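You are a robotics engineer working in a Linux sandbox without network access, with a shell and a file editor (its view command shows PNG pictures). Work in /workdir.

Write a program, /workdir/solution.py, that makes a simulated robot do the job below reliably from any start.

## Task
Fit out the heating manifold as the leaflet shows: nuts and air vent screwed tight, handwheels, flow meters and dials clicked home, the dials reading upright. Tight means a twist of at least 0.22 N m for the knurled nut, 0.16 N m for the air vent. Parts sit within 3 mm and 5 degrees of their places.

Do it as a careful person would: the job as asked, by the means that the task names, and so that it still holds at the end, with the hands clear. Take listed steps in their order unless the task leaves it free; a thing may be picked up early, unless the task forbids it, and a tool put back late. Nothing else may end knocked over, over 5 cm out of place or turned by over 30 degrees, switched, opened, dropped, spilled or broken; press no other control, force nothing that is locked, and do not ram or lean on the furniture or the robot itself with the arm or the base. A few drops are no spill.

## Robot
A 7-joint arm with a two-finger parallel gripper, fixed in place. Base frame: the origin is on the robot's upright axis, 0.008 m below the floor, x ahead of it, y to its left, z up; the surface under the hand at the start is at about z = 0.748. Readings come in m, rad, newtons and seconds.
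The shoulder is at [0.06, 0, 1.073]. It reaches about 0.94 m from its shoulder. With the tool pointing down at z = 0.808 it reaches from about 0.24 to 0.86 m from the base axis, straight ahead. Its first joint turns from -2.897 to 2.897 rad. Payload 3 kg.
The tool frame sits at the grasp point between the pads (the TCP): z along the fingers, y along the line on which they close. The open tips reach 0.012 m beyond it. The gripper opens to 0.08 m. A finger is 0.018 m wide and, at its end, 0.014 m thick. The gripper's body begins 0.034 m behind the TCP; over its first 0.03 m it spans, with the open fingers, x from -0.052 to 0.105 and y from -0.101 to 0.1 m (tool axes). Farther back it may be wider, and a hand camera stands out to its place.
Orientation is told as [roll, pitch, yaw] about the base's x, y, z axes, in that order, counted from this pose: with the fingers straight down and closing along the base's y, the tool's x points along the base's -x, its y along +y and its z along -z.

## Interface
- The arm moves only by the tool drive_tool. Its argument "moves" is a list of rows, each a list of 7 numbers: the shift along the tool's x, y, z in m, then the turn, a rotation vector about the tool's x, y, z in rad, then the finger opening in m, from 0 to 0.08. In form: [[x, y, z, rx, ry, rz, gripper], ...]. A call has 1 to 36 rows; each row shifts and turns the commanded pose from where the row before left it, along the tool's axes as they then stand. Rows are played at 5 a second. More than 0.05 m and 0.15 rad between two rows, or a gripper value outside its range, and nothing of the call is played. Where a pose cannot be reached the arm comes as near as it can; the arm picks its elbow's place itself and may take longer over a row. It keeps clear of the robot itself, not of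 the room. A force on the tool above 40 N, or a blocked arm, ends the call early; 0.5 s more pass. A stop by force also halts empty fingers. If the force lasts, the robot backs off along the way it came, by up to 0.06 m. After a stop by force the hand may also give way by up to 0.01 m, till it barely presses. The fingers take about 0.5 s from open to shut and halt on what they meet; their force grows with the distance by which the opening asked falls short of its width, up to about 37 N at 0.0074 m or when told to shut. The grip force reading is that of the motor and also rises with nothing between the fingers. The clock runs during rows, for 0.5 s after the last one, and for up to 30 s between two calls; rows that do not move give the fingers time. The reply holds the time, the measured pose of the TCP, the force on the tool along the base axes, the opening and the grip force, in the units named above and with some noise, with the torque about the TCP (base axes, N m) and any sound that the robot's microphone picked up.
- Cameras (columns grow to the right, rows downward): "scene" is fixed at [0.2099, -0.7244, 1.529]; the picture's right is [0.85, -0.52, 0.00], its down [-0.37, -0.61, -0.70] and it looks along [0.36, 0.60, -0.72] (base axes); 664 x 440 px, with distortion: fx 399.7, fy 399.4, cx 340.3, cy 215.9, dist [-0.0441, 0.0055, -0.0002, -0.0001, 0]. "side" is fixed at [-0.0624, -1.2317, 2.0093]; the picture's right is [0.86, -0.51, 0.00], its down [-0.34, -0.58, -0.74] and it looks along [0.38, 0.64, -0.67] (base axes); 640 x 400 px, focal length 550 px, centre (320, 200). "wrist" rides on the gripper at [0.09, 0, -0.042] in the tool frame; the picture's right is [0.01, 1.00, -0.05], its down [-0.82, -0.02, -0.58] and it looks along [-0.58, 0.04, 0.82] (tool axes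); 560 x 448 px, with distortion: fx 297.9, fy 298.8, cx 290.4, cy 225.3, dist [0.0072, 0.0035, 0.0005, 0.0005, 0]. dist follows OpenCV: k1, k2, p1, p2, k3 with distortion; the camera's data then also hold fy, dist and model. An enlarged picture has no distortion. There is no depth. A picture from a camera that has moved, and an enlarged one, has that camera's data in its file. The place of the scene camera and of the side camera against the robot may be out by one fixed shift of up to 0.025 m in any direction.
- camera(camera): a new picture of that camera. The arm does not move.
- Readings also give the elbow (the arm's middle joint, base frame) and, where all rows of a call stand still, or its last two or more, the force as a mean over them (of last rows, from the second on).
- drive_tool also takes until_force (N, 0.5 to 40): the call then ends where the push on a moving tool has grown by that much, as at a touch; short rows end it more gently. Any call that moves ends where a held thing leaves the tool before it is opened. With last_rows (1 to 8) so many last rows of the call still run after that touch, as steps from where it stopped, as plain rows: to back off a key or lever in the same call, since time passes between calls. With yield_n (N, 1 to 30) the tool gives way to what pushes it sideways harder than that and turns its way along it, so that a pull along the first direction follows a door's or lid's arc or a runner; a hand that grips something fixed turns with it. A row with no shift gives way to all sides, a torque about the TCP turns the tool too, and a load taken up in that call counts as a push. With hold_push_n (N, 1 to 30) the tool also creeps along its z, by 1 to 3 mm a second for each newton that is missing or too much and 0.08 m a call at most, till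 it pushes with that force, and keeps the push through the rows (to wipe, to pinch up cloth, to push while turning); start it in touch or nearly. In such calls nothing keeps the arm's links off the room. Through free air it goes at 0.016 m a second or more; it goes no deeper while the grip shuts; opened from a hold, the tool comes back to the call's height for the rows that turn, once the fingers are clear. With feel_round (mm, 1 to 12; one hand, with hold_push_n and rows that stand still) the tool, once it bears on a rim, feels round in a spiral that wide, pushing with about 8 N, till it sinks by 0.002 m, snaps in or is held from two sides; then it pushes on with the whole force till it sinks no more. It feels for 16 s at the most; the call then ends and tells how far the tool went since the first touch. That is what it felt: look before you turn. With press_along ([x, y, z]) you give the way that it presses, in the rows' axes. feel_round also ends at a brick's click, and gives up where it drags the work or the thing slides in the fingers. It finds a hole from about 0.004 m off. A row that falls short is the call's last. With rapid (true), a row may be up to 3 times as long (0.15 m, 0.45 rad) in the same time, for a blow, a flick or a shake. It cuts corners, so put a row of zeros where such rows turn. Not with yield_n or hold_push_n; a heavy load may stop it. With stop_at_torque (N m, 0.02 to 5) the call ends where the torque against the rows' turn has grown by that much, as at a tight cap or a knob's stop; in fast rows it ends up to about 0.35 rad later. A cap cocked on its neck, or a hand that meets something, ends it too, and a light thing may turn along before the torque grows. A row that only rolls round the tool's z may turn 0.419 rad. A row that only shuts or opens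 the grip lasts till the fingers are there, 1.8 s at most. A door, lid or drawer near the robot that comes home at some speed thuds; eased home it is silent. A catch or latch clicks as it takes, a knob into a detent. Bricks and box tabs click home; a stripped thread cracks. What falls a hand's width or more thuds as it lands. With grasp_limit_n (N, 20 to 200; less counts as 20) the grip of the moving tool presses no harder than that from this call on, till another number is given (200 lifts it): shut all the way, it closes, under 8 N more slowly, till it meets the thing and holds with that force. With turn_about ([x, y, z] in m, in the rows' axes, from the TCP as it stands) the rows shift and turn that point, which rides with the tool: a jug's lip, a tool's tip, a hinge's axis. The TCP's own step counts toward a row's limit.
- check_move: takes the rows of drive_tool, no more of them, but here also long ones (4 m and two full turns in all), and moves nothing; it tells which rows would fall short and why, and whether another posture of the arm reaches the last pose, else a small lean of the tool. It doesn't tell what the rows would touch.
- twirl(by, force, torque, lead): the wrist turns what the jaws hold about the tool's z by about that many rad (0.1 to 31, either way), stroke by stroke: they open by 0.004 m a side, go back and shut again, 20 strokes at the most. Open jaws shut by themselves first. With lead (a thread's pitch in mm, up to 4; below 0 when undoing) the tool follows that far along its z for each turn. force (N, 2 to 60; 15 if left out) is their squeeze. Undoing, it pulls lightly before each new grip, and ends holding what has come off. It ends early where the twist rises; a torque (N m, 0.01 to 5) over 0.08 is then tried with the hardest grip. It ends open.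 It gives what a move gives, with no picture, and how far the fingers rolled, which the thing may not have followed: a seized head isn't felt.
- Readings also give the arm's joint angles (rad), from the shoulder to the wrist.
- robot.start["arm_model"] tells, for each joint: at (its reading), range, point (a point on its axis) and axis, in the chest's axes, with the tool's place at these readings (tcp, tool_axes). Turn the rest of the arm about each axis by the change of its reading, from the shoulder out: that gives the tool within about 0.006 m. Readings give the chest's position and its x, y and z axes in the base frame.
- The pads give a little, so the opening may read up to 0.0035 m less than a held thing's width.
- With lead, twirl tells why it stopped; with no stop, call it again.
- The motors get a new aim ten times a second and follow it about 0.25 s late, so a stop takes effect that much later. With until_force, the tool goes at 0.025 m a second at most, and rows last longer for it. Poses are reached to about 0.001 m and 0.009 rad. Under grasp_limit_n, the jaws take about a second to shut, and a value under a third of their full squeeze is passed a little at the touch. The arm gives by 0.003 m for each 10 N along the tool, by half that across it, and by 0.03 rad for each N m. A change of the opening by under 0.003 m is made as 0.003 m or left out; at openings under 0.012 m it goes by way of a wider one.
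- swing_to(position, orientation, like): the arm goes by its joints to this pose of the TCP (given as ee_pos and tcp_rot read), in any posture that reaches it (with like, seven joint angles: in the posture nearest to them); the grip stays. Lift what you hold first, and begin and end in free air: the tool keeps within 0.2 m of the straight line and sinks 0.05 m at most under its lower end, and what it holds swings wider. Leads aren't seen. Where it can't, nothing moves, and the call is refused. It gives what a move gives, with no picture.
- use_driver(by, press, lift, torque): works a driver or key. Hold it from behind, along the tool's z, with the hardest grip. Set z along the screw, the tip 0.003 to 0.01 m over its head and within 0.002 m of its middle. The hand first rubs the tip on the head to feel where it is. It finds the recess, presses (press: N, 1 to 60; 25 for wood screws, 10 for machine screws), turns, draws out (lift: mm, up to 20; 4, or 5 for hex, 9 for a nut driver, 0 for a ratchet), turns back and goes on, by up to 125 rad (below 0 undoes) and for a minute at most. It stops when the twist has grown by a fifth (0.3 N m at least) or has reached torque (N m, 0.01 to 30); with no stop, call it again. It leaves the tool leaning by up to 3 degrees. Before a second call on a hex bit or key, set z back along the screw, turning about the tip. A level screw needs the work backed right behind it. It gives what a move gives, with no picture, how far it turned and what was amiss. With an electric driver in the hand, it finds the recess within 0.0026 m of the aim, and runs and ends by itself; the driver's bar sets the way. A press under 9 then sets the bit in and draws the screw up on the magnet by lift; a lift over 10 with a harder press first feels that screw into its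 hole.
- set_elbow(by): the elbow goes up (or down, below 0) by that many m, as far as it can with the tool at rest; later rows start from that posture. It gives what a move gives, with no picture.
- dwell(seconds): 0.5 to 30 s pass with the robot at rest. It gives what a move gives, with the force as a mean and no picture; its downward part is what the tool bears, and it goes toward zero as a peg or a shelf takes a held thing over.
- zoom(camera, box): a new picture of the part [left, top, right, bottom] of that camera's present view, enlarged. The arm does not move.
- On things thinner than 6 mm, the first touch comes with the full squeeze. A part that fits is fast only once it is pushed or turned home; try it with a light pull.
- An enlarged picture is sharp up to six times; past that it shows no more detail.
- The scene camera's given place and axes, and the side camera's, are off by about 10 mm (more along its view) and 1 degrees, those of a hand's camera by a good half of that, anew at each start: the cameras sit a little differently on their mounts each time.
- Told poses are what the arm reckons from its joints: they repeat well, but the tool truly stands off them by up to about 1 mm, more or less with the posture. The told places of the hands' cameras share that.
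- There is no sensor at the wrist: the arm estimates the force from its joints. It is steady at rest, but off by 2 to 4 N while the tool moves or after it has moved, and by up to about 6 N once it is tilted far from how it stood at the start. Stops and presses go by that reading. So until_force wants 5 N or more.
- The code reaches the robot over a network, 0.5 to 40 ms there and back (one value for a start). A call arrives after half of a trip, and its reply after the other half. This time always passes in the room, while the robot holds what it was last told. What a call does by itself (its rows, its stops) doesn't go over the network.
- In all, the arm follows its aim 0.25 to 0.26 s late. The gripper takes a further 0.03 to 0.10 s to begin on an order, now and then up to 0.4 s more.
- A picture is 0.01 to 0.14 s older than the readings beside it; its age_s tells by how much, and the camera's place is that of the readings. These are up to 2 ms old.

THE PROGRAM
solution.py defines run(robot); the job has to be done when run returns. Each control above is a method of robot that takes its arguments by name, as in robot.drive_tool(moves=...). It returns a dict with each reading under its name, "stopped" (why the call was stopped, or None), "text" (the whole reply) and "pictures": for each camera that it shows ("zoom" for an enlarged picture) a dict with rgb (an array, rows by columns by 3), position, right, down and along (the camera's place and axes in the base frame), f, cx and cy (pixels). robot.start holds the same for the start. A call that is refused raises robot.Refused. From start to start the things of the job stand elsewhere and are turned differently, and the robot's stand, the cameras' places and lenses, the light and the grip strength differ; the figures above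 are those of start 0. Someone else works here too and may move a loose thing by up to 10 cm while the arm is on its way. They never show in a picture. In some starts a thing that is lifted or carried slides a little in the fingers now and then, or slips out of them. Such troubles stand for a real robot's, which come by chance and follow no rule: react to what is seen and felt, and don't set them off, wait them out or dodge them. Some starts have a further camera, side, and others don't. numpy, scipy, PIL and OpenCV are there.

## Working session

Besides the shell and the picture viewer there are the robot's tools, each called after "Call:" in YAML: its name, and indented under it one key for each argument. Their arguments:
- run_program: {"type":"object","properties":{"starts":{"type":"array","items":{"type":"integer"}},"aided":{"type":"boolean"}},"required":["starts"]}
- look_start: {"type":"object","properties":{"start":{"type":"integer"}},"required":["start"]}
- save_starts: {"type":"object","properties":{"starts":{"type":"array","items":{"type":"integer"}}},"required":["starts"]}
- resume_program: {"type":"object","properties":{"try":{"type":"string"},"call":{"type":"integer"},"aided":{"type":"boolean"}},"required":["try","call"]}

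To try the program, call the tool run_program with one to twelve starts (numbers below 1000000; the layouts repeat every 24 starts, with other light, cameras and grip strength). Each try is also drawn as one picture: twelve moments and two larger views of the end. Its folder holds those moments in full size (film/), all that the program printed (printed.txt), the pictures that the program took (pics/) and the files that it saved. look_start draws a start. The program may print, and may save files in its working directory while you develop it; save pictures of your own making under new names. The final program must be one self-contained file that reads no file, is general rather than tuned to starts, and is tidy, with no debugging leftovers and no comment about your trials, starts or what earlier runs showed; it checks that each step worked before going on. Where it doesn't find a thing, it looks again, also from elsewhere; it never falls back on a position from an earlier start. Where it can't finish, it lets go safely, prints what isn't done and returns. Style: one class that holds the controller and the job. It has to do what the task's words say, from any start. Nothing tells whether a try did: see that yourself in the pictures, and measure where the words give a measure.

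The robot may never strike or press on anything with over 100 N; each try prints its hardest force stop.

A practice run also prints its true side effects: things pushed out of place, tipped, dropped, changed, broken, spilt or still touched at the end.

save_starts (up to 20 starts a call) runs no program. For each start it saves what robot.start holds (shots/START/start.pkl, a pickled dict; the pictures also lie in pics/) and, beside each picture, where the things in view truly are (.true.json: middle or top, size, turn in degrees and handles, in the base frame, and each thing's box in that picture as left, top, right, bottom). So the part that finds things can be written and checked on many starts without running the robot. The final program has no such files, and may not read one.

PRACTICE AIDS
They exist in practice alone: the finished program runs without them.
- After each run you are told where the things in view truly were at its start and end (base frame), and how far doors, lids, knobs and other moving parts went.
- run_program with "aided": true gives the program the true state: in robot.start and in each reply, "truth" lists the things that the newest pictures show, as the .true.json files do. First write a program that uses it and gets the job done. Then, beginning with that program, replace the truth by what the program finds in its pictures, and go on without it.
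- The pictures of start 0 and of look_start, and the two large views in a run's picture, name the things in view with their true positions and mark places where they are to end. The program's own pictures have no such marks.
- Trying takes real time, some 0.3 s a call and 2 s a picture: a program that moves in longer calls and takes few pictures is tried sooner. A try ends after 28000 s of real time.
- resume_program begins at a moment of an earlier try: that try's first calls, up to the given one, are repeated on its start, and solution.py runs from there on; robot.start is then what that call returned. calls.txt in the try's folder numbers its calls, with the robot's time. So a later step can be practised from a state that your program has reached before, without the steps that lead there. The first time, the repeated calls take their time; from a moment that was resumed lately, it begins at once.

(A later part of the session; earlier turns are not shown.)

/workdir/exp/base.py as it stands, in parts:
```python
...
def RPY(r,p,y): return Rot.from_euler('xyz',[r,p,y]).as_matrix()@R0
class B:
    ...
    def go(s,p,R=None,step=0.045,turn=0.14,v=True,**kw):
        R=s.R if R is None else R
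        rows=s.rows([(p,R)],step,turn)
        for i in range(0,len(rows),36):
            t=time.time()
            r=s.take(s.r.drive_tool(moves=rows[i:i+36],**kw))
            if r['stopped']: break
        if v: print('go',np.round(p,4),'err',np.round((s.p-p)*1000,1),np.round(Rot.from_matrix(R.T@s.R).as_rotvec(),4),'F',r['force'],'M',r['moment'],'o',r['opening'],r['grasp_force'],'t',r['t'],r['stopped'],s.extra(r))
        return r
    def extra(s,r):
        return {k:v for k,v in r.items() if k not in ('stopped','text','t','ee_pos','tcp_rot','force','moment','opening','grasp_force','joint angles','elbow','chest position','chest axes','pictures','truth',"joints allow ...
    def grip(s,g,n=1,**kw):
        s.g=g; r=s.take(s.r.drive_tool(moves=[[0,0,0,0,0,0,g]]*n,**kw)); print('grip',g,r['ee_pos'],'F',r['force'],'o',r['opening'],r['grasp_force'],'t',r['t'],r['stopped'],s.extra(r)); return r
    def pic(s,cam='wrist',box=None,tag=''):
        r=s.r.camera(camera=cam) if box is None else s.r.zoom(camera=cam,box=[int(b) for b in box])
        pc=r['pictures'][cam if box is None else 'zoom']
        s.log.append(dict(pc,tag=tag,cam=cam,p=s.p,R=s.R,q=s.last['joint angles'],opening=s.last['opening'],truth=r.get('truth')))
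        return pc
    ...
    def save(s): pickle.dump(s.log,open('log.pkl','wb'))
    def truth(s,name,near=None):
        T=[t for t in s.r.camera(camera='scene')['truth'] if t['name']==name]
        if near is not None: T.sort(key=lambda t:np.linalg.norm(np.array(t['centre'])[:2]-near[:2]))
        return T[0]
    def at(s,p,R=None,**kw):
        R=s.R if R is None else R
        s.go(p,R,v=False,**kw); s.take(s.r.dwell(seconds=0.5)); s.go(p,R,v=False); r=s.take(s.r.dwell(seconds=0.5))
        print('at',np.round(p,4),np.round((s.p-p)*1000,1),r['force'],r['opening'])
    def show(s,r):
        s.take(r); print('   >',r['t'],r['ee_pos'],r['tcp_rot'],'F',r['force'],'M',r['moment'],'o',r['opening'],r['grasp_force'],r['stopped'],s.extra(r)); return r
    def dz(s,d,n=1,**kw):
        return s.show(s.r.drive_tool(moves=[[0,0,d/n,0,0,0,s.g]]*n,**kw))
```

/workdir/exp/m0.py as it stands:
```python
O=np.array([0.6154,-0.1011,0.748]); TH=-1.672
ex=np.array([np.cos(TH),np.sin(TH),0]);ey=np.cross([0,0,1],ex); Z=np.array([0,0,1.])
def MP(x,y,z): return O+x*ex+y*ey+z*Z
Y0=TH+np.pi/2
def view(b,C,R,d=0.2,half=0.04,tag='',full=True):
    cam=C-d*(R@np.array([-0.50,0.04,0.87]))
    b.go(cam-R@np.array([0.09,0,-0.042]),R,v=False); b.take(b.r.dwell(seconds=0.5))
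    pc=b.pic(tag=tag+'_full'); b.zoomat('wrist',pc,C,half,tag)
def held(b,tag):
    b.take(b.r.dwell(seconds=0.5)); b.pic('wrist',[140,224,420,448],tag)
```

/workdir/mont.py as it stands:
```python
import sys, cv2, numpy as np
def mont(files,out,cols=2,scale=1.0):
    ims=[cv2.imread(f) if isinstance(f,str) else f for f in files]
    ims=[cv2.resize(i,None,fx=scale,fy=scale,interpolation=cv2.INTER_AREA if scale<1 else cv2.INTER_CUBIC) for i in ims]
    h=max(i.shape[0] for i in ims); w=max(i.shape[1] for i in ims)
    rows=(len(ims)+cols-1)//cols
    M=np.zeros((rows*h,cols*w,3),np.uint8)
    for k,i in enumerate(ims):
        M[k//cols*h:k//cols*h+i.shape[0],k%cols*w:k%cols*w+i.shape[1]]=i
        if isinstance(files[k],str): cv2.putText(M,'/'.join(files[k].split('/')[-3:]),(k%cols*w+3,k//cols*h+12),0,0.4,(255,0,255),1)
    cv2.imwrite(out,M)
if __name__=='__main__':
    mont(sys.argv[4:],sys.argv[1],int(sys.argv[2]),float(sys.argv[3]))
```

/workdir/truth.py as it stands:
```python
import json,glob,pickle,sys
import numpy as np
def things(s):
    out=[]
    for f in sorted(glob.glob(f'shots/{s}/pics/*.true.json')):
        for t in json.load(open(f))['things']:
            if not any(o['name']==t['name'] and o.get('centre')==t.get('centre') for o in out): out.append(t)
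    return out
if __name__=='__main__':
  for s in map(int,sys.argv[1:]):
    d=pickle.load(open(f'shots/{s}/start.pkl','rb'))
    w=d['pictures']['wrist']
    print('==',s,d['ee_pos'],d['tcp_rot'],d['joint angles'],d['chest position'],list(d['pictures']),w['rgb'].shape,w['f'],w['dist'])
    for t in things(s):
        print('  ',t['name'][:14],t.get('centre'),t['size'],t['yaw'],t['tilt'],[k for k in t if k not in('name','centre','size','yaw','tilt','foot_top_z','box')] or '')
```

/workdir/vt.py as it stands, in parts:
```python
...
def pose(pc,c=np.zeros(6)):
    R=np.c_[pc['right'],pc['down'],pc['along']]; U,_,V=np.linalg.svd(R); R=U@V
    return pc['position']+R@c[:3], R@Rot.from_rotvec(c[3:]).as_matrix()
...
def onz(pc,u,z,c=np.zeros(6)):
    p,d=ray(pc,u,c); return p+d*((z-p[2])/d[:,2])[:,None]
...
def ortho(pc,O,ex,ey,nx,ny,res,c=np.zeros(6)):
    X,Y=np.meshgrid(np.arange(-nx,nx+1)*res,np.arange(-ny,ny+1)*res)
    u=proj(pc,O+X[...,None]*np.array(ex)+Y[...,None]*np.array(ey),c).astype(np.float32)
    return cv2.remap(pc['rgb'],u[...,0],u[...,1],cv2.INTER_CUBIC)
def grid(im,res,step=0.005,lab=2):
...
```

View /workdir/tmp/a.png

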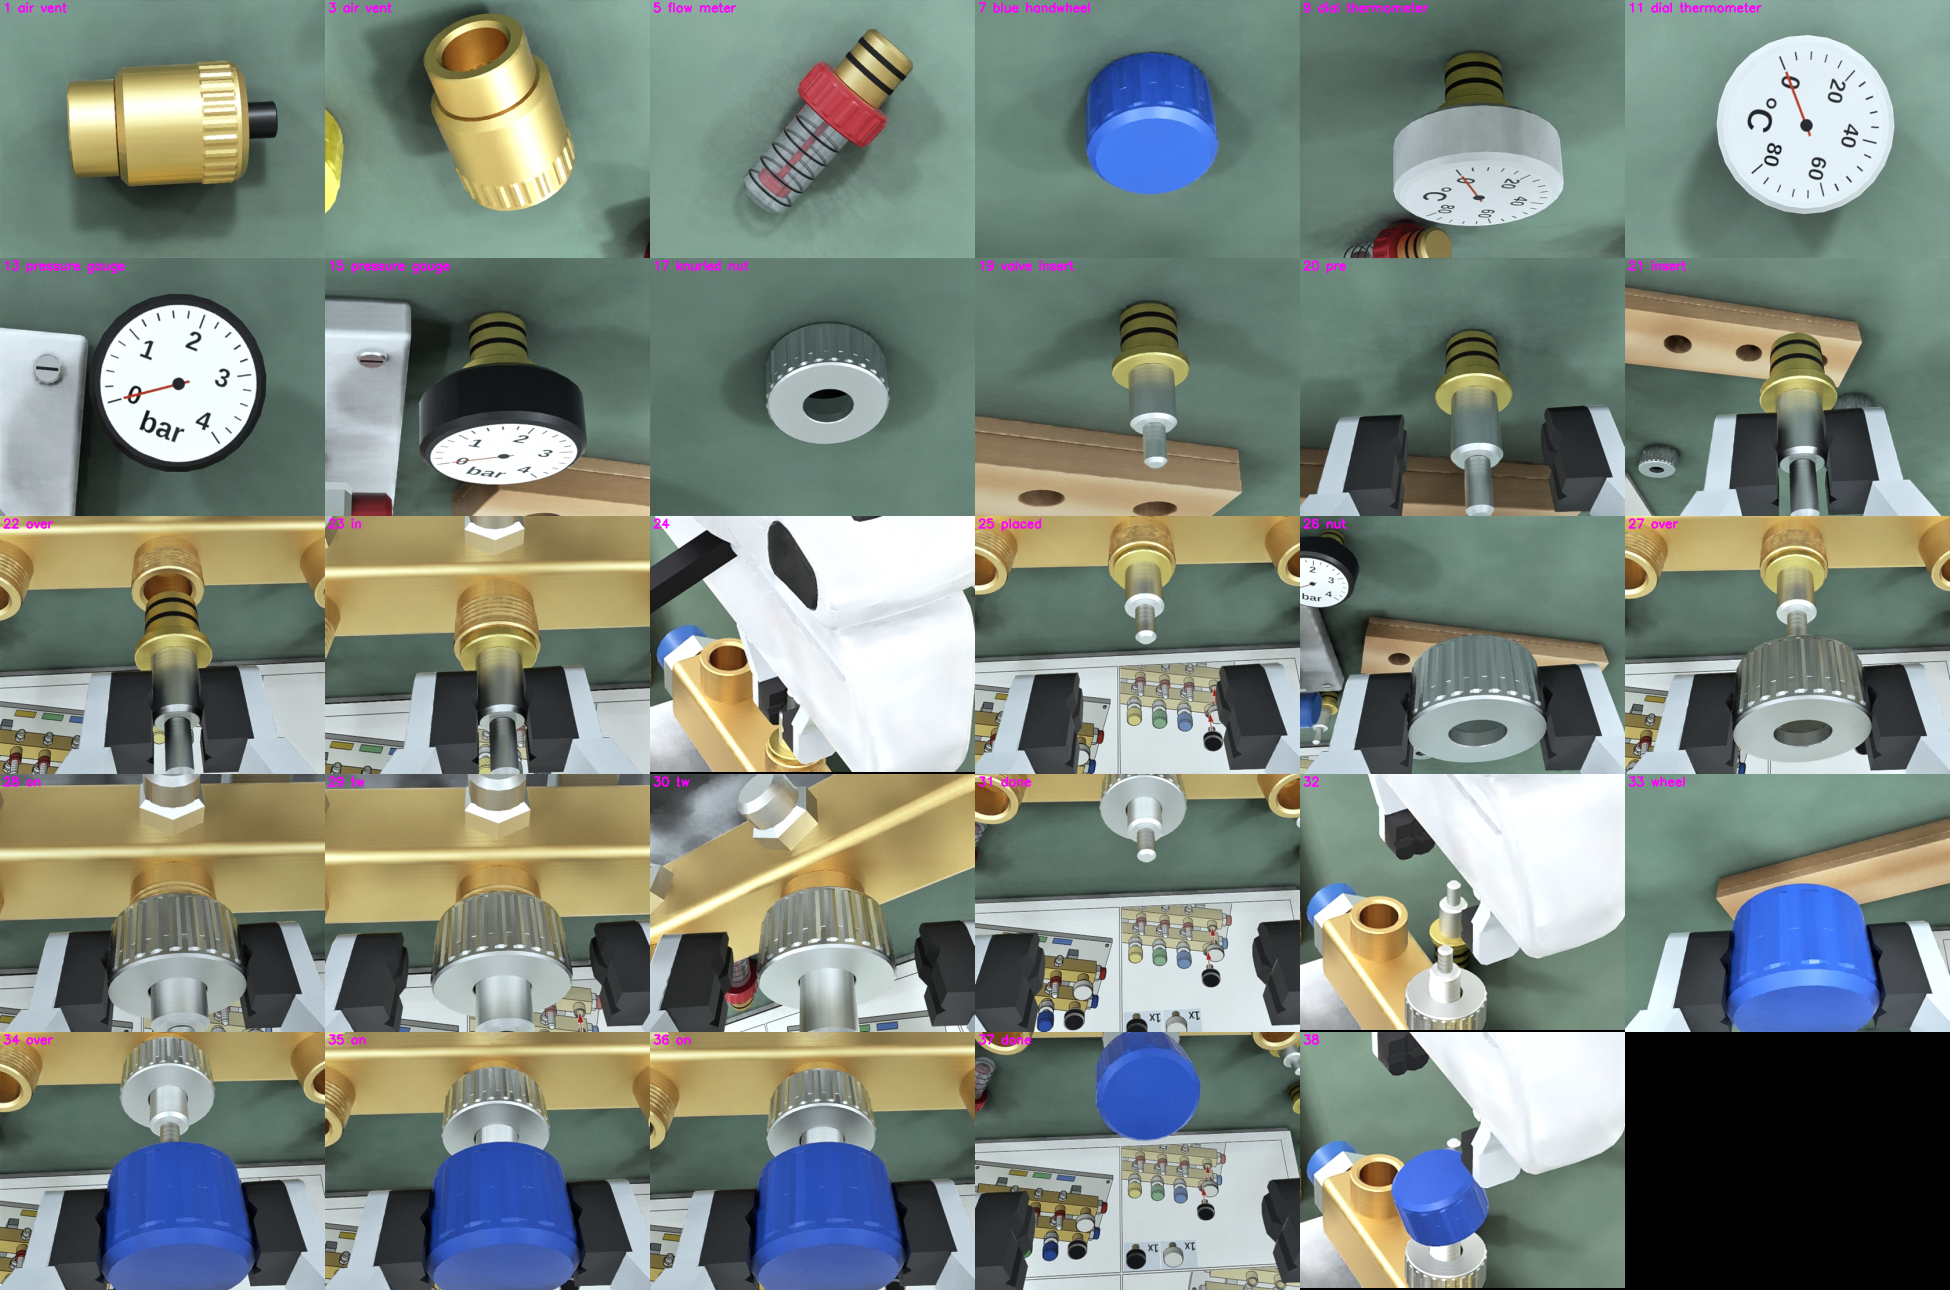

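```bash
cd /workdir; cat > prof.py <<'E'
from vt import *
L=pickle.load(open('runs/005_start0/log.pkl','rb')); c=pickle.load(open('tmp/cal0.pkl','rb'))[0]
def ax(pc,C,a,res=.0001):
    p,_=pose(pc,c); e=np.cross(C-p,a); e/=np.linalg.norm(e)
    return grid(ortho(pc,C,e,-a,250,330,res,c),res,.005,1)
ims=[]
def px(x,y): return [x%325/.58,y%258/.58]
A=onz(L[1],[px(70,130),px(277,119)],.764,c); a=(A[1]-A[0]); print(np.linalg.norm(a)); a/=np.linalg.norm(a); ims.append(ax(L[1],A[0]+.025*a,a))
A=[onz(L[5],[px(894,42)],.763,c)[0],onz(L[5],[px(760,207)],.7548,c)[0]]; a=(A[1]-A[0]); print(np.linalg.norm(a)); a/=np.linalg.norm(a); ims.append(ax(L[5],A[0]+.025*a,a))
Z=np.array([0,0,1.])
for i,u,h in ((7,px(1152,155),.022),(9,px(1479,198),.040),(15,px(503,456),.04),(17,px(828,405),.015),(19,px(1155,463),.046)):
    C=onz(L[i],[u],.7478+h,c)[0]; C[2]=.7478+.025; ims.append(ax(L[i],C,Z))
C=L[21]['p'].copy(); C[2]-=.0365-.025; ims.append(ax(L[21],C,Z))
mont(ims,'tmp/a.png',4,1)
E
python3 prof.py
```

```text
0.05614622860524147
0.05778116948961473
```

View /workdir/tmp/a.png

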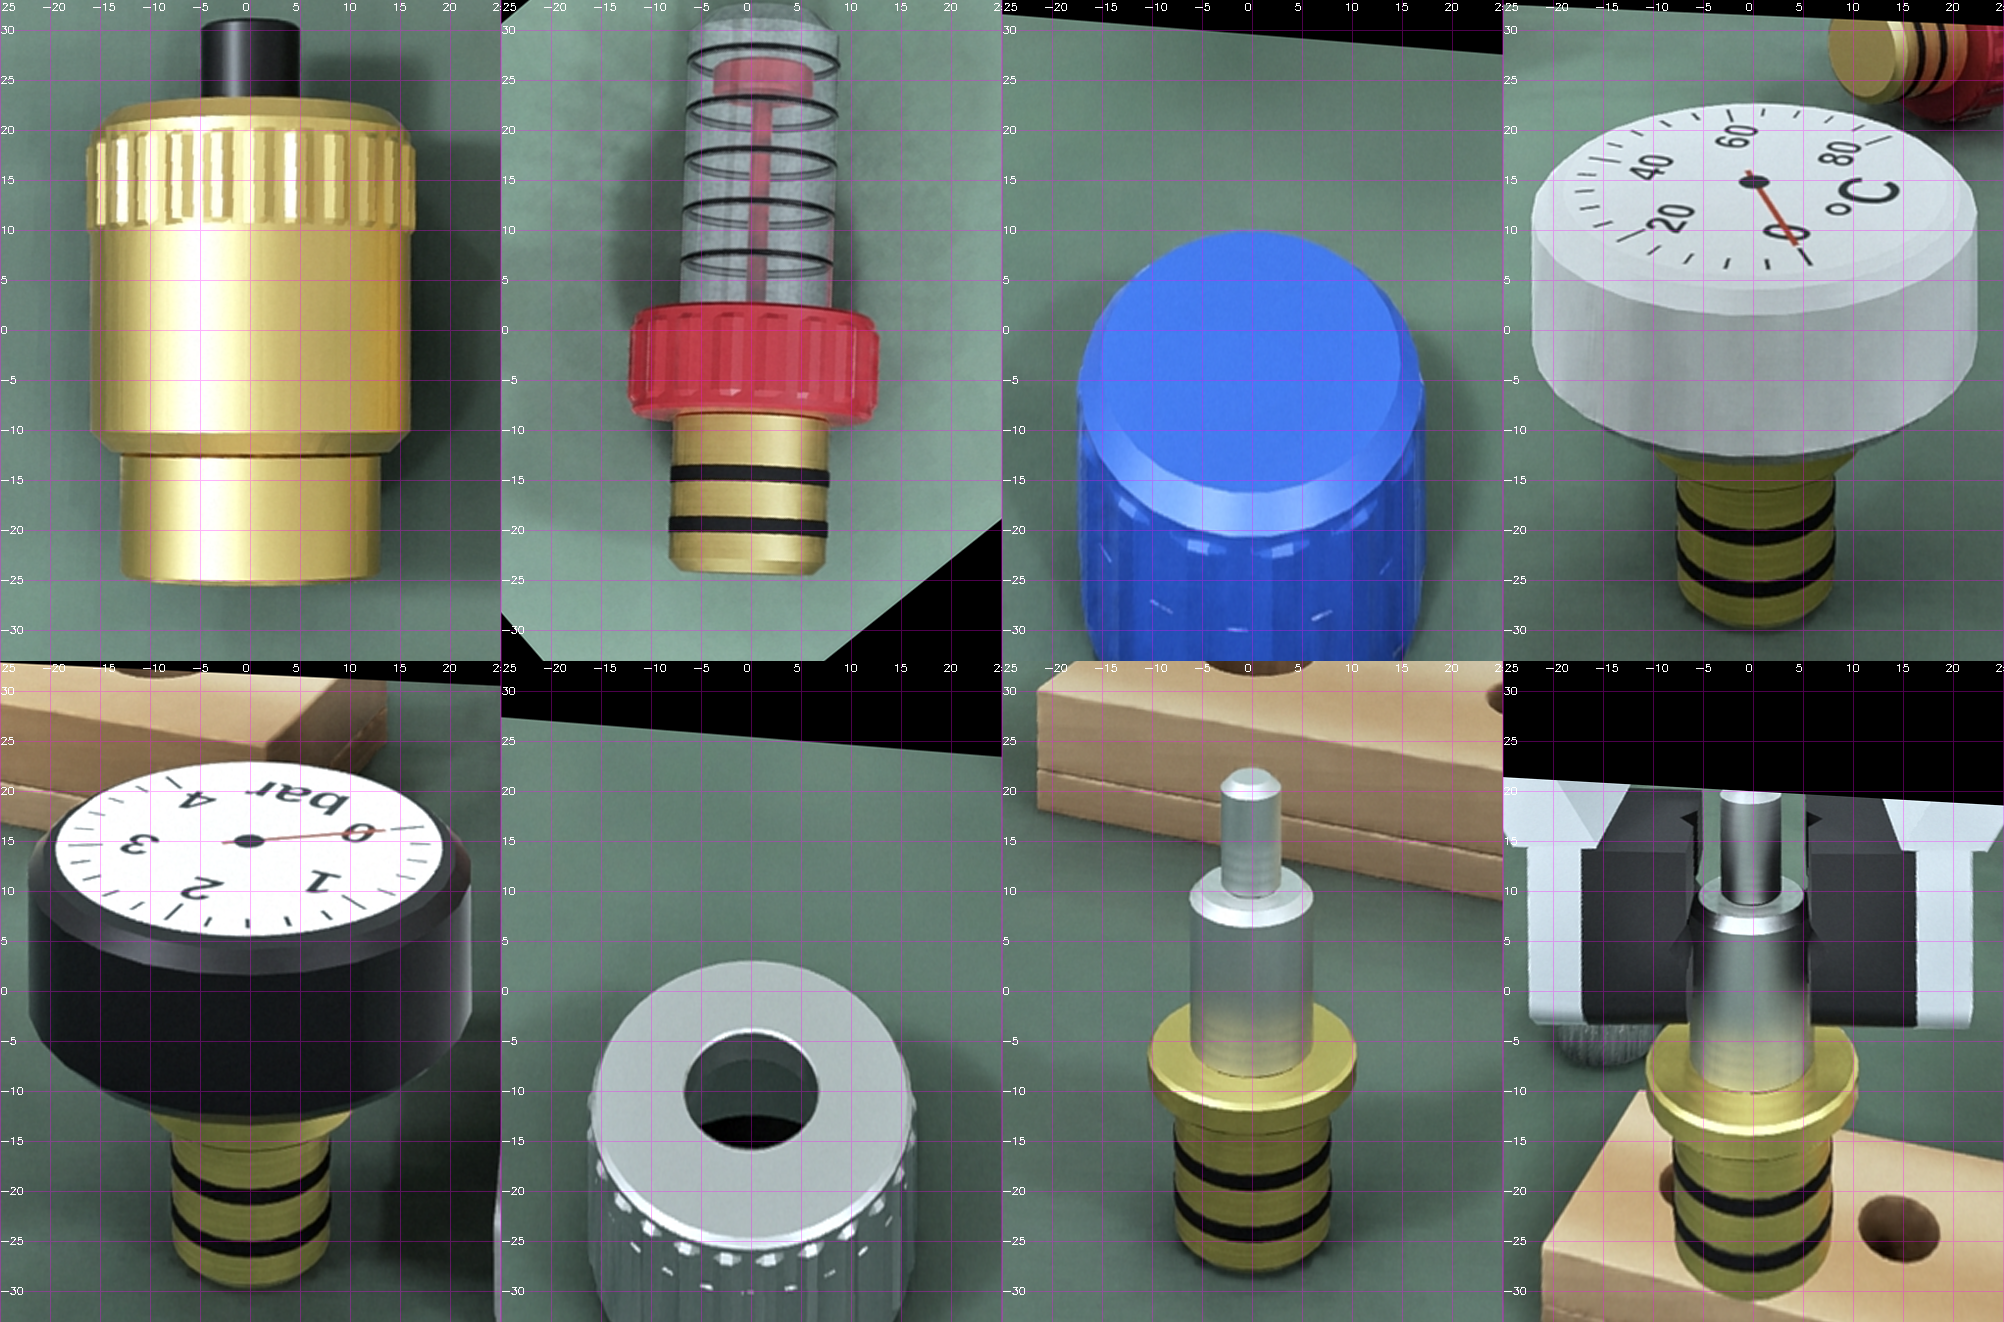

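```bash
cd /workdir; python3 - <<'E'
from truth import *
out=[]
for s in range(12):
    T=things(s)
    for t in T:
        out.append((round(float(np.linalg.norm(np.array(t['centre'])-[.06,0,1.073])),3),s,t['name']))
    C=np.array([t['centre'][:2] for t in T if 'block' not in t['name']]); D=np.linalg.norm(C[:,None]-C,axis=2)+np.eye(len(C)); i,j=np.unravel_index(D.argmin(),D.shape)
    print(s,D.min().round(3),T[i]['name'],T[j]['name'],T[0]['foot_top_z'])
print(sorted(out)[::-1][:32]); print(sorted(out)[:4])
E
grep -n twirl runs/005_start0/calls.txt
cat > exp/e3.py <<'E'
def tilted(a,al):
    # tool leaning toward horizontal direction a by al, camera on the far side (up)
    z=-np.cos(al)*Z-np.sin(al)*a; y=np.cross(Z,a); x=np.cross(y,z)
    if x@a>0: x,y=-x,-y
    return np.c_[x,y,z]
def screw(b,pitch,w):
    def roll(a,n,dz=0,**kw): return b.show(b.r.drive_tool(moves=[[0,0,dz/n,0,0,a/n,b.g]]*n+[[0,0,0,0,0,0,b.g]]*2,**kw))
    for k in range(9):
        r=roll(2.4 if k==0 else 4.8,8 if k==0 else 16,pitch*(2.4 if k==0 else 4.8)/6.28,stop_at_torque=0.15)
        if r['stopped']: break
        b.grip(w); roll(-4.8,12); b.grip(0)
    for k in range(22):
        r=roll(0.05 if k<12 else 0.15,2)
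        if 'heard' in r: break
def nutx(b):
    R=RPY(0,0,Y0)
    C=np.array(b.truth('valve insert',np.array([.6,.26]))['centre']); b.g=0.035
    b.go([*C[:2],0.9],R); b.at([*C[:2],0.748+0.037]); b.grip(0,2); b.go([*C[:2],0.88])
    b.at(MP(-.06,.04,.075+.037+.003)); b.dz(0.03,6,until_force=8)
    b.grip(0.035); b.go(b.p+[0,0,.04])
    C=np.array(b.truth('knurled nut',np.array([.5,.2]))['centre']); b.g=0.055
    b.go([*C[:2],0.9],R); b.at([*C[:2],0.748+0.014]); b.grip(0,2); b.go([*C[:2],0.89])
    b.at(MP(-.06,.0405,.075+.034+.014+.005)); b.dz(0.06,15,until_force=8)
    screw(b,0.001,0.042)
def meterx(b):
    t=b.truth('flow meter',np.array([.47,-.5])); C=np.array(t['centre']); print(t)
    a=np.array(AM); R=tilted(a,0.8); b.g=0.04
    b.go(C+[0,0,.2],RPY(0,0,0)); b.go(C+[0,0,.08],R); P=C+0.016*a; P[2]=.748+.0165; b.at(P+[0,0,.02]); b.at(P); b.grip(0,2); b.go(P+[0,0,.15]); held(b,'meter')
    R=RPY(0,-(np.radians(99)-0.8),Y0); off=(0.0165-0.0094)
    b.go(MP(0,-.04-off,.16),R); print(b.last['joint angles']); b.at(MP(0,-.04-off,.075+.043+.004)); held(b,'over')
    d=R.T@-Z
    b.show(b.r.drive_tool(moves=[[*(d*.002),0,0,0,0]]*15,until_force=8)); held(b,'in')
    b.show(b.r.drive_tool(moves=[[*(d*.001),0,0,0,0]]*10,until_force=25)); held(b,'in')
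    b.grip(0.04); b.dz(-0.06,3); held(b,'done'); print(b.truth('flow meter',MP(0,-.04,0)))
    b.go(b.p+[0,0,.05],RPY(0,0,Y0)); R=b.R
    t=b.truth('dial thermometer'); C=np.array(t['centre']); b.g=0.065; print(t)
    b.go([*C[:2],0.9],R); b.at([*C[:2],0.748+0.034]); b.grip(0,2); b.go([*C[:2],0.92]); held(b,'dial'); b.pic()
    b.go(MP(-.122,-.04,.17));b.at(MP(-.122,-.04,.075+.034+.004)); held(b,'over')
    b.dz(0.03,15,until_force=8); b.dz(0.01,10,until_force=25); held(b,'in'); print(b.truth('dial thermometer'))
    for k in range(3): b.dz(-0.0015,2)
    b.dz(0.003,2)
    for k in range(3): b.show(b.r.drive_tool(moves=[[0,0,0,0,0,.03,b.g]]*2+[[0,0,0,0,0,0,b.g]]*2))
    b.grip(0.065); b.dz(-0.05,3); print(b.truth('dial thermometer'))
def ventx(b):
    t=b.truth('air vent'); C=np.array(t['centre']); print(t)
    a=np.array(AV); R=tilted(a,0.85); b.g=0.05
    b.go(C+[0,0,.2],RPY(0,0,0)); b.go(C+[0,0,.08],tilted(a,0)); b.at(C+[0,0,.001]); b.grip(0,2); b.go(C+[0,0,.06])
    C=np.array([.42,-.1,C[2]]); a=np.array([1.,0,0]); b.go(C+[0,0,.06],tilted(a,0)); b.at(C+[0,0,.0015]); b.grip(.05); b.go(C+[0,0,.05]); print(b.truth('air vent'))
    R=tilted(a,0.85); P=C+0.011*a; P[2]=.748+.0165; b.go(P+[0,0,.05],R); print(b.last['joint angles']); b.at(P); b.grip(0,2); b.go(P+[0,0,.12]); held(b,'vent')
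    R=RPY(0,-(np.pi/2-0.85),0); b.go([.45,-.1,.85],R); print(b.last['joint angles']); b.at([.45,-.1,.748+.0385+.004]); d=R.T@-Z
    b.show(b.r.drive_tool(moves=[[*(d*.001),0,0,0,0]]*10,until_force=6)); held(b,'stand'); b.grip(.05); b.dz(-.06,3); t=b.truth('air vent'); C=np.array(t['centre']); print(t)
    R=RPY(0,0,Y0); b.go(C+[0,0,.07],R); b.at([*C[:2],.748+.04]); b.grip(0,2); b.go([*C[:2],.9]); held(b,'vent')
    b.at(MP(.122,.0405,.069+.04+.005)); held(b,'over'); b.dz(0.02,10,until_force=8); held(b,'on'); print(b.truth('air vent'))
    screw(b,0.001,0.042); print(b.truth('air vent'))
def run(robot):
    b=B(robot)
    try: (nutx if abs(b.p[1]-0.1125)<.002 else meterx if abs(b.p[1]+0.2575)<.002 else ventx)(b)
    finally: b.save()
E
python3 - <<'E' > exp/ax.py
from vt import *
L=pickle.load(open('runs/005_start0/log.pkl','rb')); c=pickle.load(open('tmp/cal0.pkl','rb'))[0]
def px(x,y): return [x%325/.58,y%258/.58]
A=onz(L[1],[px(70,130),px(277,119)],.764,c); a=(A[1]-A[0]);a[2]=0; print('AV=',(a/np.linalg.norm(a)).tolist())
A=[onz(L[5],[px(894,42)],.763,c)[0],onz(L[5],[px(757,205)],.7548,c)[0]]; a=(A[1]-A[0]);a[2]=0; print('AM=',(a/np.linalg.norm(a)).tolist())
E
cat exp/ax.py; sed -i "s/r\['stopped'\],s.extra(r)/(r['stopped'] or '')[:45],s.extra(r)/; s/if k not in ('stopped',/if 'stopped' not in k and k not in ('stopped',/" exp/base.py; cat exp/base.py exp/m0.py exp/ax.py exp/e3.py > solution.py
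```

```text
0 0.064 yellow handwheel air vent [0.748, 0.793]
1 0.05 flow meter flow meter [0.742, 0.785]
2 0.073 knurled nut green handwheel [0.736, 0.785]
3 0.069 knurled nut yellow handwheel [0.745, 0.792]
4 0.058 valve insert yellow handwheel [0.734, 0.778]
5 0.074 green handwheel yellow handwheel [0.746, 0.793]
6 0.05 knurled nut green handwheel [0.75, 0.794]
7 0.058 valve insert valve insert [0.735, 0.78]
8 0.047 green handwheel yellow handwheel [0.745, 0.788]
9 0.052 flow meter flow meter [0.749, 0.791]
10 0.07 green handwheel air vent [0.736, 0.781]
11 0.069 valve insert valve insert [0.737, 0.782]
[(0.936, 4, 'valve insert'), (0.935, 6, 'pressure gauge'), (0.932, 11, 'valve insert'), (0.922, 2, 'flow meter'), (0.919, 6, 'air vent'), (0.919, 5, 'air vent'), (0.919, 1, 'flow meter'), (0.918, 3, 'pressure gauge'), (0.911, 3, 'valve insert'), (0.909, 1, 'flow meter'), (0.907, 9, 'air vent'), (0.903, 3, 'flow meter'), (0.901, 10, 'flow meter'), (0.895, 10, 'pressure gauge'), (0.895, 2, 'dial thermometer'), (0.893, 10, 'knurled nut'), (0.888, 11, 'air vent'), (0.888, 6, 'knurled nut'), (0.887, 11, 'valve insert'), (0.885, 8, 'knurled nut'), (0.885, 2, 'valve insert'), (0.881, 8, 'valve insert'), (0.881, 4, 'flow meter'), (0.874, 5, 'flow meter'), (0.863, 3, 'flow meter'), (0.856, 0, 'knurled nut'), (0.856, 0, 'knurled nut'), (0.853, 2, 'valve insert'), (0.853, 1, 'valve insert'), (0.851, 3, 'valve insert'), (0.847, 8, 'knurled nut'), (0.847, 1, 'valve insert')]
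[(0.512, 10, 'knurled nut'), (0.513, 7, 'knurled nut'), (0.514, 5, 'dial thermometer'), (0.516, 4, 'air vent')]
101:101 111.9 s twirl
104:104 182.1 s twirl
AV= [0.265666566061064, 0.9640649748213667, 0.0]
AM= [0.7617668157154293, -0.6478513089241814, 0.0]
```

Call:
run_program:
  starts: [0,24,48]
  aided: true

```text
start 0: the program ran to its end; ended at 81 s after 59 calls; force stops 1, the hardest at 40 N; side effects: none; picture: runs/006_start0/film.png
truly, at the start (base frame, m): valve insert middle [0.727, 0.046, 0.77], turned -150.0 degrees; valve insert middle [0.79, 0.072, 0.77], turned 141.0 degrees; valve insert middle [0.605, 0.261, 0.77], turned 123.0 degrees; knurled nut middle [0.798, 0.294, 0.755], turned 23.0 degrees; knurled nut middle [0.504, 0.197, 0.755], turned 8.0 degrees; knurled nut middle [0.847, 0.111, 0.755], turned 170.0 degrees; blue handwheel middle [0.561, -0.478, 0.759], turned -93.0 degrees; green handwheel middle [0.578, -0.319, 0.759], turned -96.0 degrees; yellow handwheel middle [0.548, -0.397, 0.759], turned -95.0 degrees; flow meter middle [0.472, -0.283, 0.759], turned 150.0 degrees; flow meter middle [0.744, -0.178, 0.759], turned 139.0 degrees; flow meter middle [0.475, -0.503, 0.759], turned 11.0 degrees; pressure gauge middle [0.55, 0.108, 0.767], turned 68.0 degrees; dial thermometer middle [0.355, -0.475, 0.767], turned -15.0 degrees; air vent middle [0.487, -0.377, 0.764], turned -106.0 degrees; valve block middle [0.687, 0.196, 0.757], turned -110.0 degrees
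truly, at the end (base frame, m): valve insert middle [0.727, 0.046, 0.77], turned -150.0 degrees; valve insert middle [0.79, 0.072, 0.77], turned 141.0 degrees; valve insert middle [0.663, -0.045, 0.831], turned 122.0 degrees; knurled nut middle [0.798, 0.294, 0.755], turned 23.0 degrees; knurled nut middle [0.568, 0.158, 0.755], turned 24.0 degrees; knurled nut middle [0.847, 0.111, 0.755], turned 170.0 degrees; blue handwheel middle [0.561, -0.478, 0.759], turned -93.0 degrees; green handwheel middle [0.578, -0.319, 0.759], turned -96.0 degrees; yellow handwheel middle [0.548, -0.397, 0.759], turned -95.0 degrees; flow meter middle [0.472, -0.283, 0.759], turned 150.0 degrees; flow meter middle [0.744, -0.178, 0.759], turned 139.0 degrees; flow meter middle [0.475, -0.503, 0.759], turned 11.0 degrees; pressure gauge middle [0.55, 0.108, 0.767], turned 68.0 degrees; dial thermometer middle [0.355, -0.475, 0.767], turned -15.0 degrees; air vent middle [0.487, -0.377, 0.764], turned -106.0 degrees; valve block middle [0.687, 0.196, 0.757], turned -110.0 degrees
far': '1, the hardest at 40 N'}
   > 64.8 [0.6622, -0.0465, 0.8671] [0.0, -0.003, 0.641] F [0.8, 0.6, 0.0] M [0.03, -0.05, 0.02] o 0.0 28.3  {'mean force': [0.76, 0.53, 0.07], 'stops so far': '1, the hardest at 40 N'}
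   > 66.2 [0.6623, -0.0466, 0.8673] [0.0, -0.005, 0.595] F [0.6, 0.3, -0.8] M [-0.04, -0.04, -0.07] o 0.0 28.5  {'mean force': [0.68, 0.25, -0.87], 'stops so far': '1, the hardest at 40 N'}
   > 67.5 [0.6622, -0.0466, 0.8672] [0.0, -0.006, 0.541] F [1.0, -0.3, -1.2] M [0.02, 0.02, -0.08] o 0.0 28.8  {'mean force': [1.08, -0.22, -1.21], 'stops so far': '1, the hardest at 40 N'}
   > 68.9 [0.6622, -0.0466, 0.8668] [0.0, -0.005, 0.393] F [0.2, 0.1, -0.1] M [-0.04, -0.08, 0.02] o 0.0 29.1  {'mean force': [0.34, 0.01, 0.0], 'stops so far': '1, the hardest at 40 N'}
   > 70.2 [0.6623, -0.0467, 0.8667] [0.005, -0.002, 0.243] F [1.2, -0.5, 0.0] M [0.1, -0.05, 0.01] o 0.0 28.9  {'mean force': [1.13, -0.52, -0.01], 'stops so far': '1, the hardest at 40 N'}
   > 71.6 [0.662, -0.0459, 0.8672] [0.005, -0.002, 0.096] F [1.2, -0.6, -0.1] M [0.04, 0.1, -0.09] o 0.0 28.4  {'mean force': [1.1, -0.58, -0.23], 'stops so far': '1, the hardest at 40 N'}
   > 72.9 [0.6619, -0.0463, 0.8672] [0.002, 0.0, -0.061] F [0.7, -0.2, -0.9] M [0.08, -0.04, -0.05] o 0.0 28.4  {'mean force': [0.33, -0.38, -0.8], 'stops so far': '1, the hardest at 40 N'}
   > 74.3 [0.662, -0.0462, 0.8674] [0.002, 0.0, -0.209] F [0.0, -0.8, -2.2] M [0.09, -0.14, -0.01] o 0.0 29.0  {'mean force': [0.19, -0.71, -2.14], 'stops so far': '1, the hardest at 40 N'}
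   > 75.6 [0.662, -0.046, 0.8671] [0.002, 0.0, -0.358] F [1.5, -0.1, -1.2] M [-0.01, 0.08, 0.03] o 0.0 28.7  {'mean force': [1.39, -0.1, -0.94], 'stops so far': '1, the hardest at 40 N'}
   > 77.0 [0.662, -0.0462, 0.8674] [0.002, -0.002, -0.504] F [0.3, -1.5, -0.1] M [0.15, -0.03, -0.12] o 0.0 28.9  {'mean force': [0.31, -1.28, -0.14], 'stops so far': '1, the hardest at 40 N'}
   > 78.3 [0.662, -0.0465, 0.867] [0.003, -0.002, -0.656] F [0.3, -0.3, -1.8] M [0.07, -0.06, -0.03] o 0.0 28.8  {'mean force': [0.26, -0.54, -1.5], 'stops so far': '1, the hardest at 40 N'}
   > 79.7 [0.662, -0.0463, 0.8669] [0.004, -0.002, -0.806] F [0.8, -0.4, -0.9] M [-0.01, 0.07, 0.03] o 0.0 28.5  {'mean force': [0.62, -0.34, -0.87], 'stops so far': '1, the hardest at 40 N'}
   > 81.0 [0.662, -0.0457, 0.8671] [0.003, -0.002, -0.958] F [-0.1, -0.4, 0.3] M [0.07, -0.13, -0.06] o 0.0 28.4  {'mean force': [-0.21, -0.28, 0.33], 'stops so far': '1, the hardest at 40 N'}

start 24: the program ran to its end; ended at 76 s after 67 calls; force stops 0; side effects: none; picture: runs/006_start24/film.png
truly, at the start (base frame, m): valve insert middle [0.727, 0.046, 0.77], turned -150.0 degrees; valve insert middle [0.79, 0.072, 0.77], turned 141.0 degrees; valve insert middle [0.605, 0.261, 0.77], turned 123.0 degrees; knurled nut middle [0.798, 0.294, 0.755], turned 23.0 degrees; knurled nut middle [0.504, 0.197, 0.755], turned 8.0 degrees; knurled nut middle [0.847, 0.111, 0.755], turned 170.0 degrees; blue handwheel middle [0.561, -0.478, 0.759], turned -93.0 degrees; green handwheel middle [0.578, -0.319, 0.759], turned -96.0 degrees; yellow handwheel middle [0.548, -0.397, 0.759], turned -95.0 degrees; flow meter middle [0.472, -0.283, 0.759], turned 150.0 degrees; flow meter middle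 [0.744, -0.178, 0.759], turned 139.0 degrees; flow meter middle [0.475, -0.503, 0.759], turned 11.0 degrees; pressure gauge middle [0.55, 0.108, 0.767], turned 68.0 degrees; dial thermometer middle [0.354, -0.475, 0.767], turned -15.0 degrees; air vent middle [0.486, -0.377, 0.764], turned -106.0 degrees
truly, at the end (base frame, m): valve insert middle [0.727, 0.046, 0.77], turned -150.0 degrees; valve insert middle [0.79, 0.072, 0.77], turned 141.0 degrees; valve insert middle [0.605, 0.261, 0.77], turned 123.0 degrees; knurled nut middle [0.798, 0.294, 0.755], turned 23.0 degrees; knurled nut middle [0.504, 0.197, 0.755], turned 8.0 degrees; knurled nut middle [0.847, 0.111, 0.755], turned 170.0 degrees; blue handwheel middle [0.561, -0.478, 0.759], turned -93.0 degrees; green handwheel middle [0.578, -0.319, 0.759], turned -96.0 degrees; yellow handwheel middle [0.548, -0.397, 0.759], turned -95.0 degrees; flow meter middle [0.472, -0.283, 0.759], turned 150.0 degrees; flow meter middle [0.744, -0.178, 0.759], turned 139.0 degrees; flow meter middle [0.475, -0.503, 0.759], turned 11.0 degrees; pressure gauge middle [0.55, 0.108, 0.767], turned 68.0 degrees; dial thermometer middle [0.312, -0.447, 0.764], turned 1.0 degrees; air vent middle [0.486, -0.377, 0.764], turned -106.0 degrees; valve block middle [0.687, 0.196, 0.757], turned -110.0 degrees

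{'name': 'dial thermometer', 'centre': [0.354, -0.475, 0.767], 'size': [0.044, 0.044, 0.04], 'yaw': -15.0, 'tilt': 0, 'foot_top_z': [0.748, 0.787]}
go [ 0.354 -0.475  0.9  ] err [ 0.7 -0.2 -2. ] [-0.004 -0.002 -0.002] F [0.3, 0.1, 0.4] M [0.09, 0.08, 0.1] o 0.065 0.0 t 41.6  {}
at [ 0.354 -0.475  0.782] [0.3 0.2 0.3] [0.2, -0.5, 1.3] 0.065
grip 0 [0.3538, -0.4749, 0.7818] F [2.0, -0.2, 0.7] o 0.0 27.6 t 46.9  {'mean force': [1.31, -0.33, 0.65]}
go [ 0.354 -0.475  0.92 ] err [0.2 0.3 0.3] [-0.     0.006 -0.   ] F [0.1, 0.8, -0.6] M [-0.11, 0.16, -0.12] o 0.0 26.9 t 48.2  {}
go [0.5879 0.0243 0.918 ] err [ 1.  -1.2  0.3] [0. 0. 0.] F [-0.4, -0.6, 0.9] M [0.06, 0.09, 0.04] o 0.0 26.9 t 53.3  {}
at [0.5879 0.0243 0.861 ] [ 0.5  0.2 -0.6] [-0.1, 0.2, 0.4] 0.0
   > 62.5 [0.5882, 0.0238, 0.836] [0.002, 0.001, -0.099] F [-0.8, -0.6, 0.8] M [0.07, -0.03, 0.06] o 0.0 27.2 stopped in row 15: the force on the tool chan {}
   > 65.1 [0.5881, 0.0241, 0.836] [0.0, 0.003, -0.099] F [-1.3, 0.8, 1.7] M [-0.19, -0.09, -0.02] o 0.0 27.2 stopped in row 10: the force on the tool chan {}
{'name': 'dial thermometer', 'centre': [0.312, -0.447, 0.764], 'size': [0.044, 0.044, 0.04], 'yaw': 1.0, 'tilt': 60, 'foot_top_z': [0.727, 0.8]}
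   > 67.2 [0.5878, 0.0237, 0.8373] [0.002, 0.001, -0.099] F [-0.7, 0.0, 1.6] M [-0.12, 0.02, -0.11] o 0.0 26.7  {}
   > 68.1 [0.5878, 0.0247, 0.8385] [0.002, 0.001, -0.099] F [-0.3, -1.9, 0.9] M [0.18, -0.04, 0.0] o 0.0 27.3  {}
   > 69.1 [0.588, 0.0246, 0.8401] [0.002, 0.001, -0.099] F [0.3, -1.6, 1.1] M [0.22, 0.11, 0.05] o 0.0 27.1  {}
   > 70.0 [0.5879, 0.0244, 0.8372] [0.002, 0.001, -0.099] F [0.4, -1.3, 1.5] M [0.16, 0.17, -0.04] o 0.0 27.4  {}
   > 71.3 [0.5879, 0.0242, 0.8372] [0.002, 0.002, -0.155] F [-1.1, -0.8, 1.6] M [0.14, 0.12, -0.02] o 0.0 26.8  {'mean force': [-1.04, -0.66, 1.64]}
   > 72.7 [0.5879, 0.0241, 0.8373] [0.002, 0.002, -0.216] F [-0.9, -0.4, 0.7] M [0.15, 0.09, 0.02] o 0.0 27.5  {'mean force': [-0.96, -0.43, 0.75]}
   > 74.0 [0.5879, 0.0241, 0.8372] [0.002, 0.002, -0.279] F [-0.8, -0.1, 0.2] M [0.02, 0.07, 0.06] o 0.0 27.1  {'mean force': [-0.78, 0.02, 0.31]}
grip 0.065 [0.5879, 0.0241, 0.8372] F [-0.7, 0.0, 0.3] o 0.065 0.1 t 75.2  {'mean force': [-0.77, -0.06, 0.28]}
   > 76.3 [0.588, 0.0245, 0.8869] [0.002, 0.002, -0.279] F [-1.5, -0.9, 0.3] M [0.31, -0.17, -0.22] o 0.065 0.0  {}
{'name': 'dial thermometer', 'centre': [0.312, -0.447, 0.764], 'size': [0.044, 0.044, 0.04], 'yaw': 1.0, 'tilt': 60, 'foot_top_z': [0.727, 0.8]}

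start 48: the program ran to its end; ended at 129 s after 96 calls; force stops 1, the hardest at 55 N; side effects: hm vent is still touched; picture: runs/006_start48/film.png
truly, at the start (base frame, m): valve insert middle [0.727, 0.046, 0.77], turned -150.0 degrees; valve insert middle [0.79, 0.072, 0.77], turned 141.0 degrees; valve insert middle [0.605, 0.261, 0.77], turned 123.0 degrees; knurled nut middle [0.798, 0.294, 0.755], turned 23.0 degrees; knurled nut middle [0.504, 0.197, 0.755], turned 8.0 degrees; knurled nut middle [0.847, 0.111, 0.755], turned 170.0 degrees; blue handwheel middle [0.561, -0.478, 0.759], turned -93.0 degrees; green handwheel middle [0.578, -0.319, 0.759], turned -96.0 degrees; yellow handwheel middle [0.548, -0.397, 0.759], turned -95.0 degrees; flow meter middle [0.472, -0.283, 0.759], turned 150.0 degrees; flow meter middle [0.744, -0.178, 0.759], turned 139.0 degrees; flow meter middle [0.475, -0.503, 0.759], turned 11.0 degrees; pressure gauge middle [0.55, 0.108, 0.767], turned 68.0 degrees; dial thermometer middle [0.354, -0.475, 0.767], turned -15.0 degrees; air vent middle [0.486, -0.377, 0.764], turned -106.0 degrees; valve block middle [0.687, 0.196, 0.757], turned -110.0 degrees
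truly, at the end (base frame, m): valve insert middle [0.727, 0.046, 0.77], turned -150.0 degrees; valve insert middle [0.79, 0.072, 0.77], turned 141.0 degrees; valve insert middle [0.605, 0.261, 0.77], turned 123.0 degrees; knurled nut middle [0.798, 0.294, 0.755], turned 23.0 degrees; knurled nut middle [0.504, 0.197, 0.755], turned 8.0 degrees; knurled nut middle [0.847, 0.111, 0.755], turned 170.0 degrees; blue handwheel middle [0.561, -0.478, 0.759], turned -93.0 degrees; green handwheel middle [0.578, -0.319, 0.759], turned -96.0 degrees; yellow handwheel middle [0.548, -0.397, 0.759], turned -95.0 degrees; flow meter middle [0.472, -0.283, 0.759], turned 150.0 degrees; flow meter middle [0.744, -0.178, 0.759], turned 139.0 degrees; flow meter middle [0.475, -0.503, 0.759], turned 11.0 degrees; pressure gauge middle [0.55, 0.108, 0.767], turned 68.0 degrees; dial thermometer middle [0.354, -0.475, 0.767], turned -15.0 degrees; air vent middle [0.642, -0.227, 0.836], turned 161.0 degrees; meter block middle [0.697, -0.446, 0.757], turned 103.0 degrees
1.59], 'stops so far': '1, the hardest at 55 N'}
   > 114.4 [0.6413, -0.2268, 0.8527] [0.002, 0.007, -0.295] F [1.2, -1.6, 0.2] M [0.21, 0.16, 0.33] o 0.0315 27.6  {'mean force': [1.28, -1.63, 0.15], 'stops so far': '1, the hardest at 55 N'}
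   > 115.7 [0.6412, -0.2267, 0.8527] [0.003, 0.007, -0.342] F [3.1, 0.1, -0.1] M [0.19, 0.11, 0.22] o 0.0315 28.1  {'mean force': [2.88, -0.43, -0.06], 'stops so far': '1, the hardest at 55 N'}
   > 117.1 [0.6414, -0.2267, 0.8527] [0.0, 0.012, -0.499] F [3.0, 1.4, -0.1] M [0.05, 0.13, -0.04] o 0.0311 28.1  {'mean force': [2.41, 0.92, -0.11], 'stops so far': '1, the hardest at 55 N'}
   > 118.4 [0.6415, -0.2266, 0.8527] [0.0, 0.005, -0.639] F [1.7, 3.0, 0.4] M [-0.03, 0.26, 0.09] o 0.0313 28.2  {'mean force': [1.71, 2.7, 0.76], 'stops so far': '1, the hardest at 55 N'}
   > 119.7 [0.6415, -0.2265, 0.8527] [-0.001, 0.009, -0.794] F [1.3, 2.5, -0.1] M [0.14, -0.04, 0.09] o 0.0313 27.6  {'mean force': [1.33, 2.48, -0.16], 'stops so far': '1, the hardest at 55 N'}
   > 121.0 [0.6417, -0.2265, 0.8527] [-0.004, 0.01, -0.939] F [3.4, 1.3, 0.4] M [0.11, 0.13, 0.26] o 0.0311 28.5  {'mean force': [2.41, 2.18, 0.49], 'stops so far': '1, the hardest at 55 N'}
   > 122.3 [0.6417, -0.2262, 0.8529] [-0.003, 0.012, -1.089] F [3.0, 1.5, 0.9] M [0.13, 0.07, 0.23] o 0.0315 28.3  {'mean force': [3.06, 1.49, 0.84], 'stops so far': '1, the hardest at 55 N'}
   > 123.7 [0.6419, -0.2264, 0.8529] [-0.005, 0.007, -1.252] F [1.9, 1.5, 0.1] M [-0.03, -0.12, 0.05] o 0.0311 28.2  {'mean force': [1.83, 1.1, 0.02], 'stops so far': '1, the hardest at 55 N'}
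   > 125.0 [0.642, -0.2266, 0.853] [-0.005, 0.005, -1.393] F [1.1, 0.0, 1.1] M [0.19, -0.16, 0.43] o 0.0311 28.1  {'mean force': [1.49, 0.5, 1.17], 'stops so far': '1, the hardest at 55 N'}
   > 126.3 [0.6421, -0.2267, 0.8531] [-0.003, 0.005, -1.548] F [3.8, 0.3, -0.1] M [0.22, 0.02, 0.23] o 0.0315 27.8  {'mean force': [3.56, 0.42, -0.19], 'stops so far': '1, the hardest at 55 N'}
   > 127.6 [0.6417, -0.2271, 0.853] [-0.007, -0.004, -1.696] F [5.8, -0.1, 0.4] M [0.04, 0.17, 0.14] o 0.0311 28.4  {'mean force': [5.5, -0.09, 0.35], 'stops so far': '1, the hardest at 55 N'}
   > 129.0 [0.6417, -0.2271, 0.853] [-0.007, -0.002, -1.843] F [2.5, 1.5, -0.8] M [0.0, -0.05, 0.25] o 0.0313 28.0  {'mean force': [2.47, 1.46, -0.72], 'stops so far': '1, the hardest at 55 N'}
{'name': 'air vent', 'centre': [0.642, -0.227, 0.836], 'size': [0.032, 0.032, 0.055], 'yaw': 161.0, 'tilt': 0, 'foot_top_z': [0.808, 0.863]}
```

```bash
cd /workdir; ls -d runs/*; ls -l --time-style=full-iso runs/*/log.pkl runs/*/solution.py | tail -12 | cut -c30-
```

```text
runs/002_start0
runs/004_start0
runs/005_start0
runs/006_start0
runs/006_start24
runs/006_start48
 787 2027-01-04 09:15:20.469271091 +0000 runs/002_start0/solution.py
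0723 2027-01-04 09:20:35.631422648 +0000 runs/004_start0/log.pkl
4041 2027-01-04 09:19:37.125222843 +0000 runs/004_start0/solution.py
2138 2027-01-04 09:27:19.247437400 +0000 runs/005_start0/log.pkl
6202 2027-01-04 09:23:01.966835733 +0000 runs/005_start0/solution.py
   5 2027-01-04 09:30:00.721202114 +0000 runs/006_start0/log.pkl
8095 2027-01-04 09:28:52.657488180 +0000 runs/006_start0/solution.py
9487 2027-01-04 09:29:57.462531828 +0000 runs/006_start24/log.pkl
8095 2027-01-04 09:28:53.440728764 +0000 runs/006_start24/solution.py
2377 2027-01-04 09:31:15.004915676 +0000 runs/006_start48/log.pkl
8095 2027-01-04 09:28:53.666456330 +0000 runs/006_start48/solution.py
```

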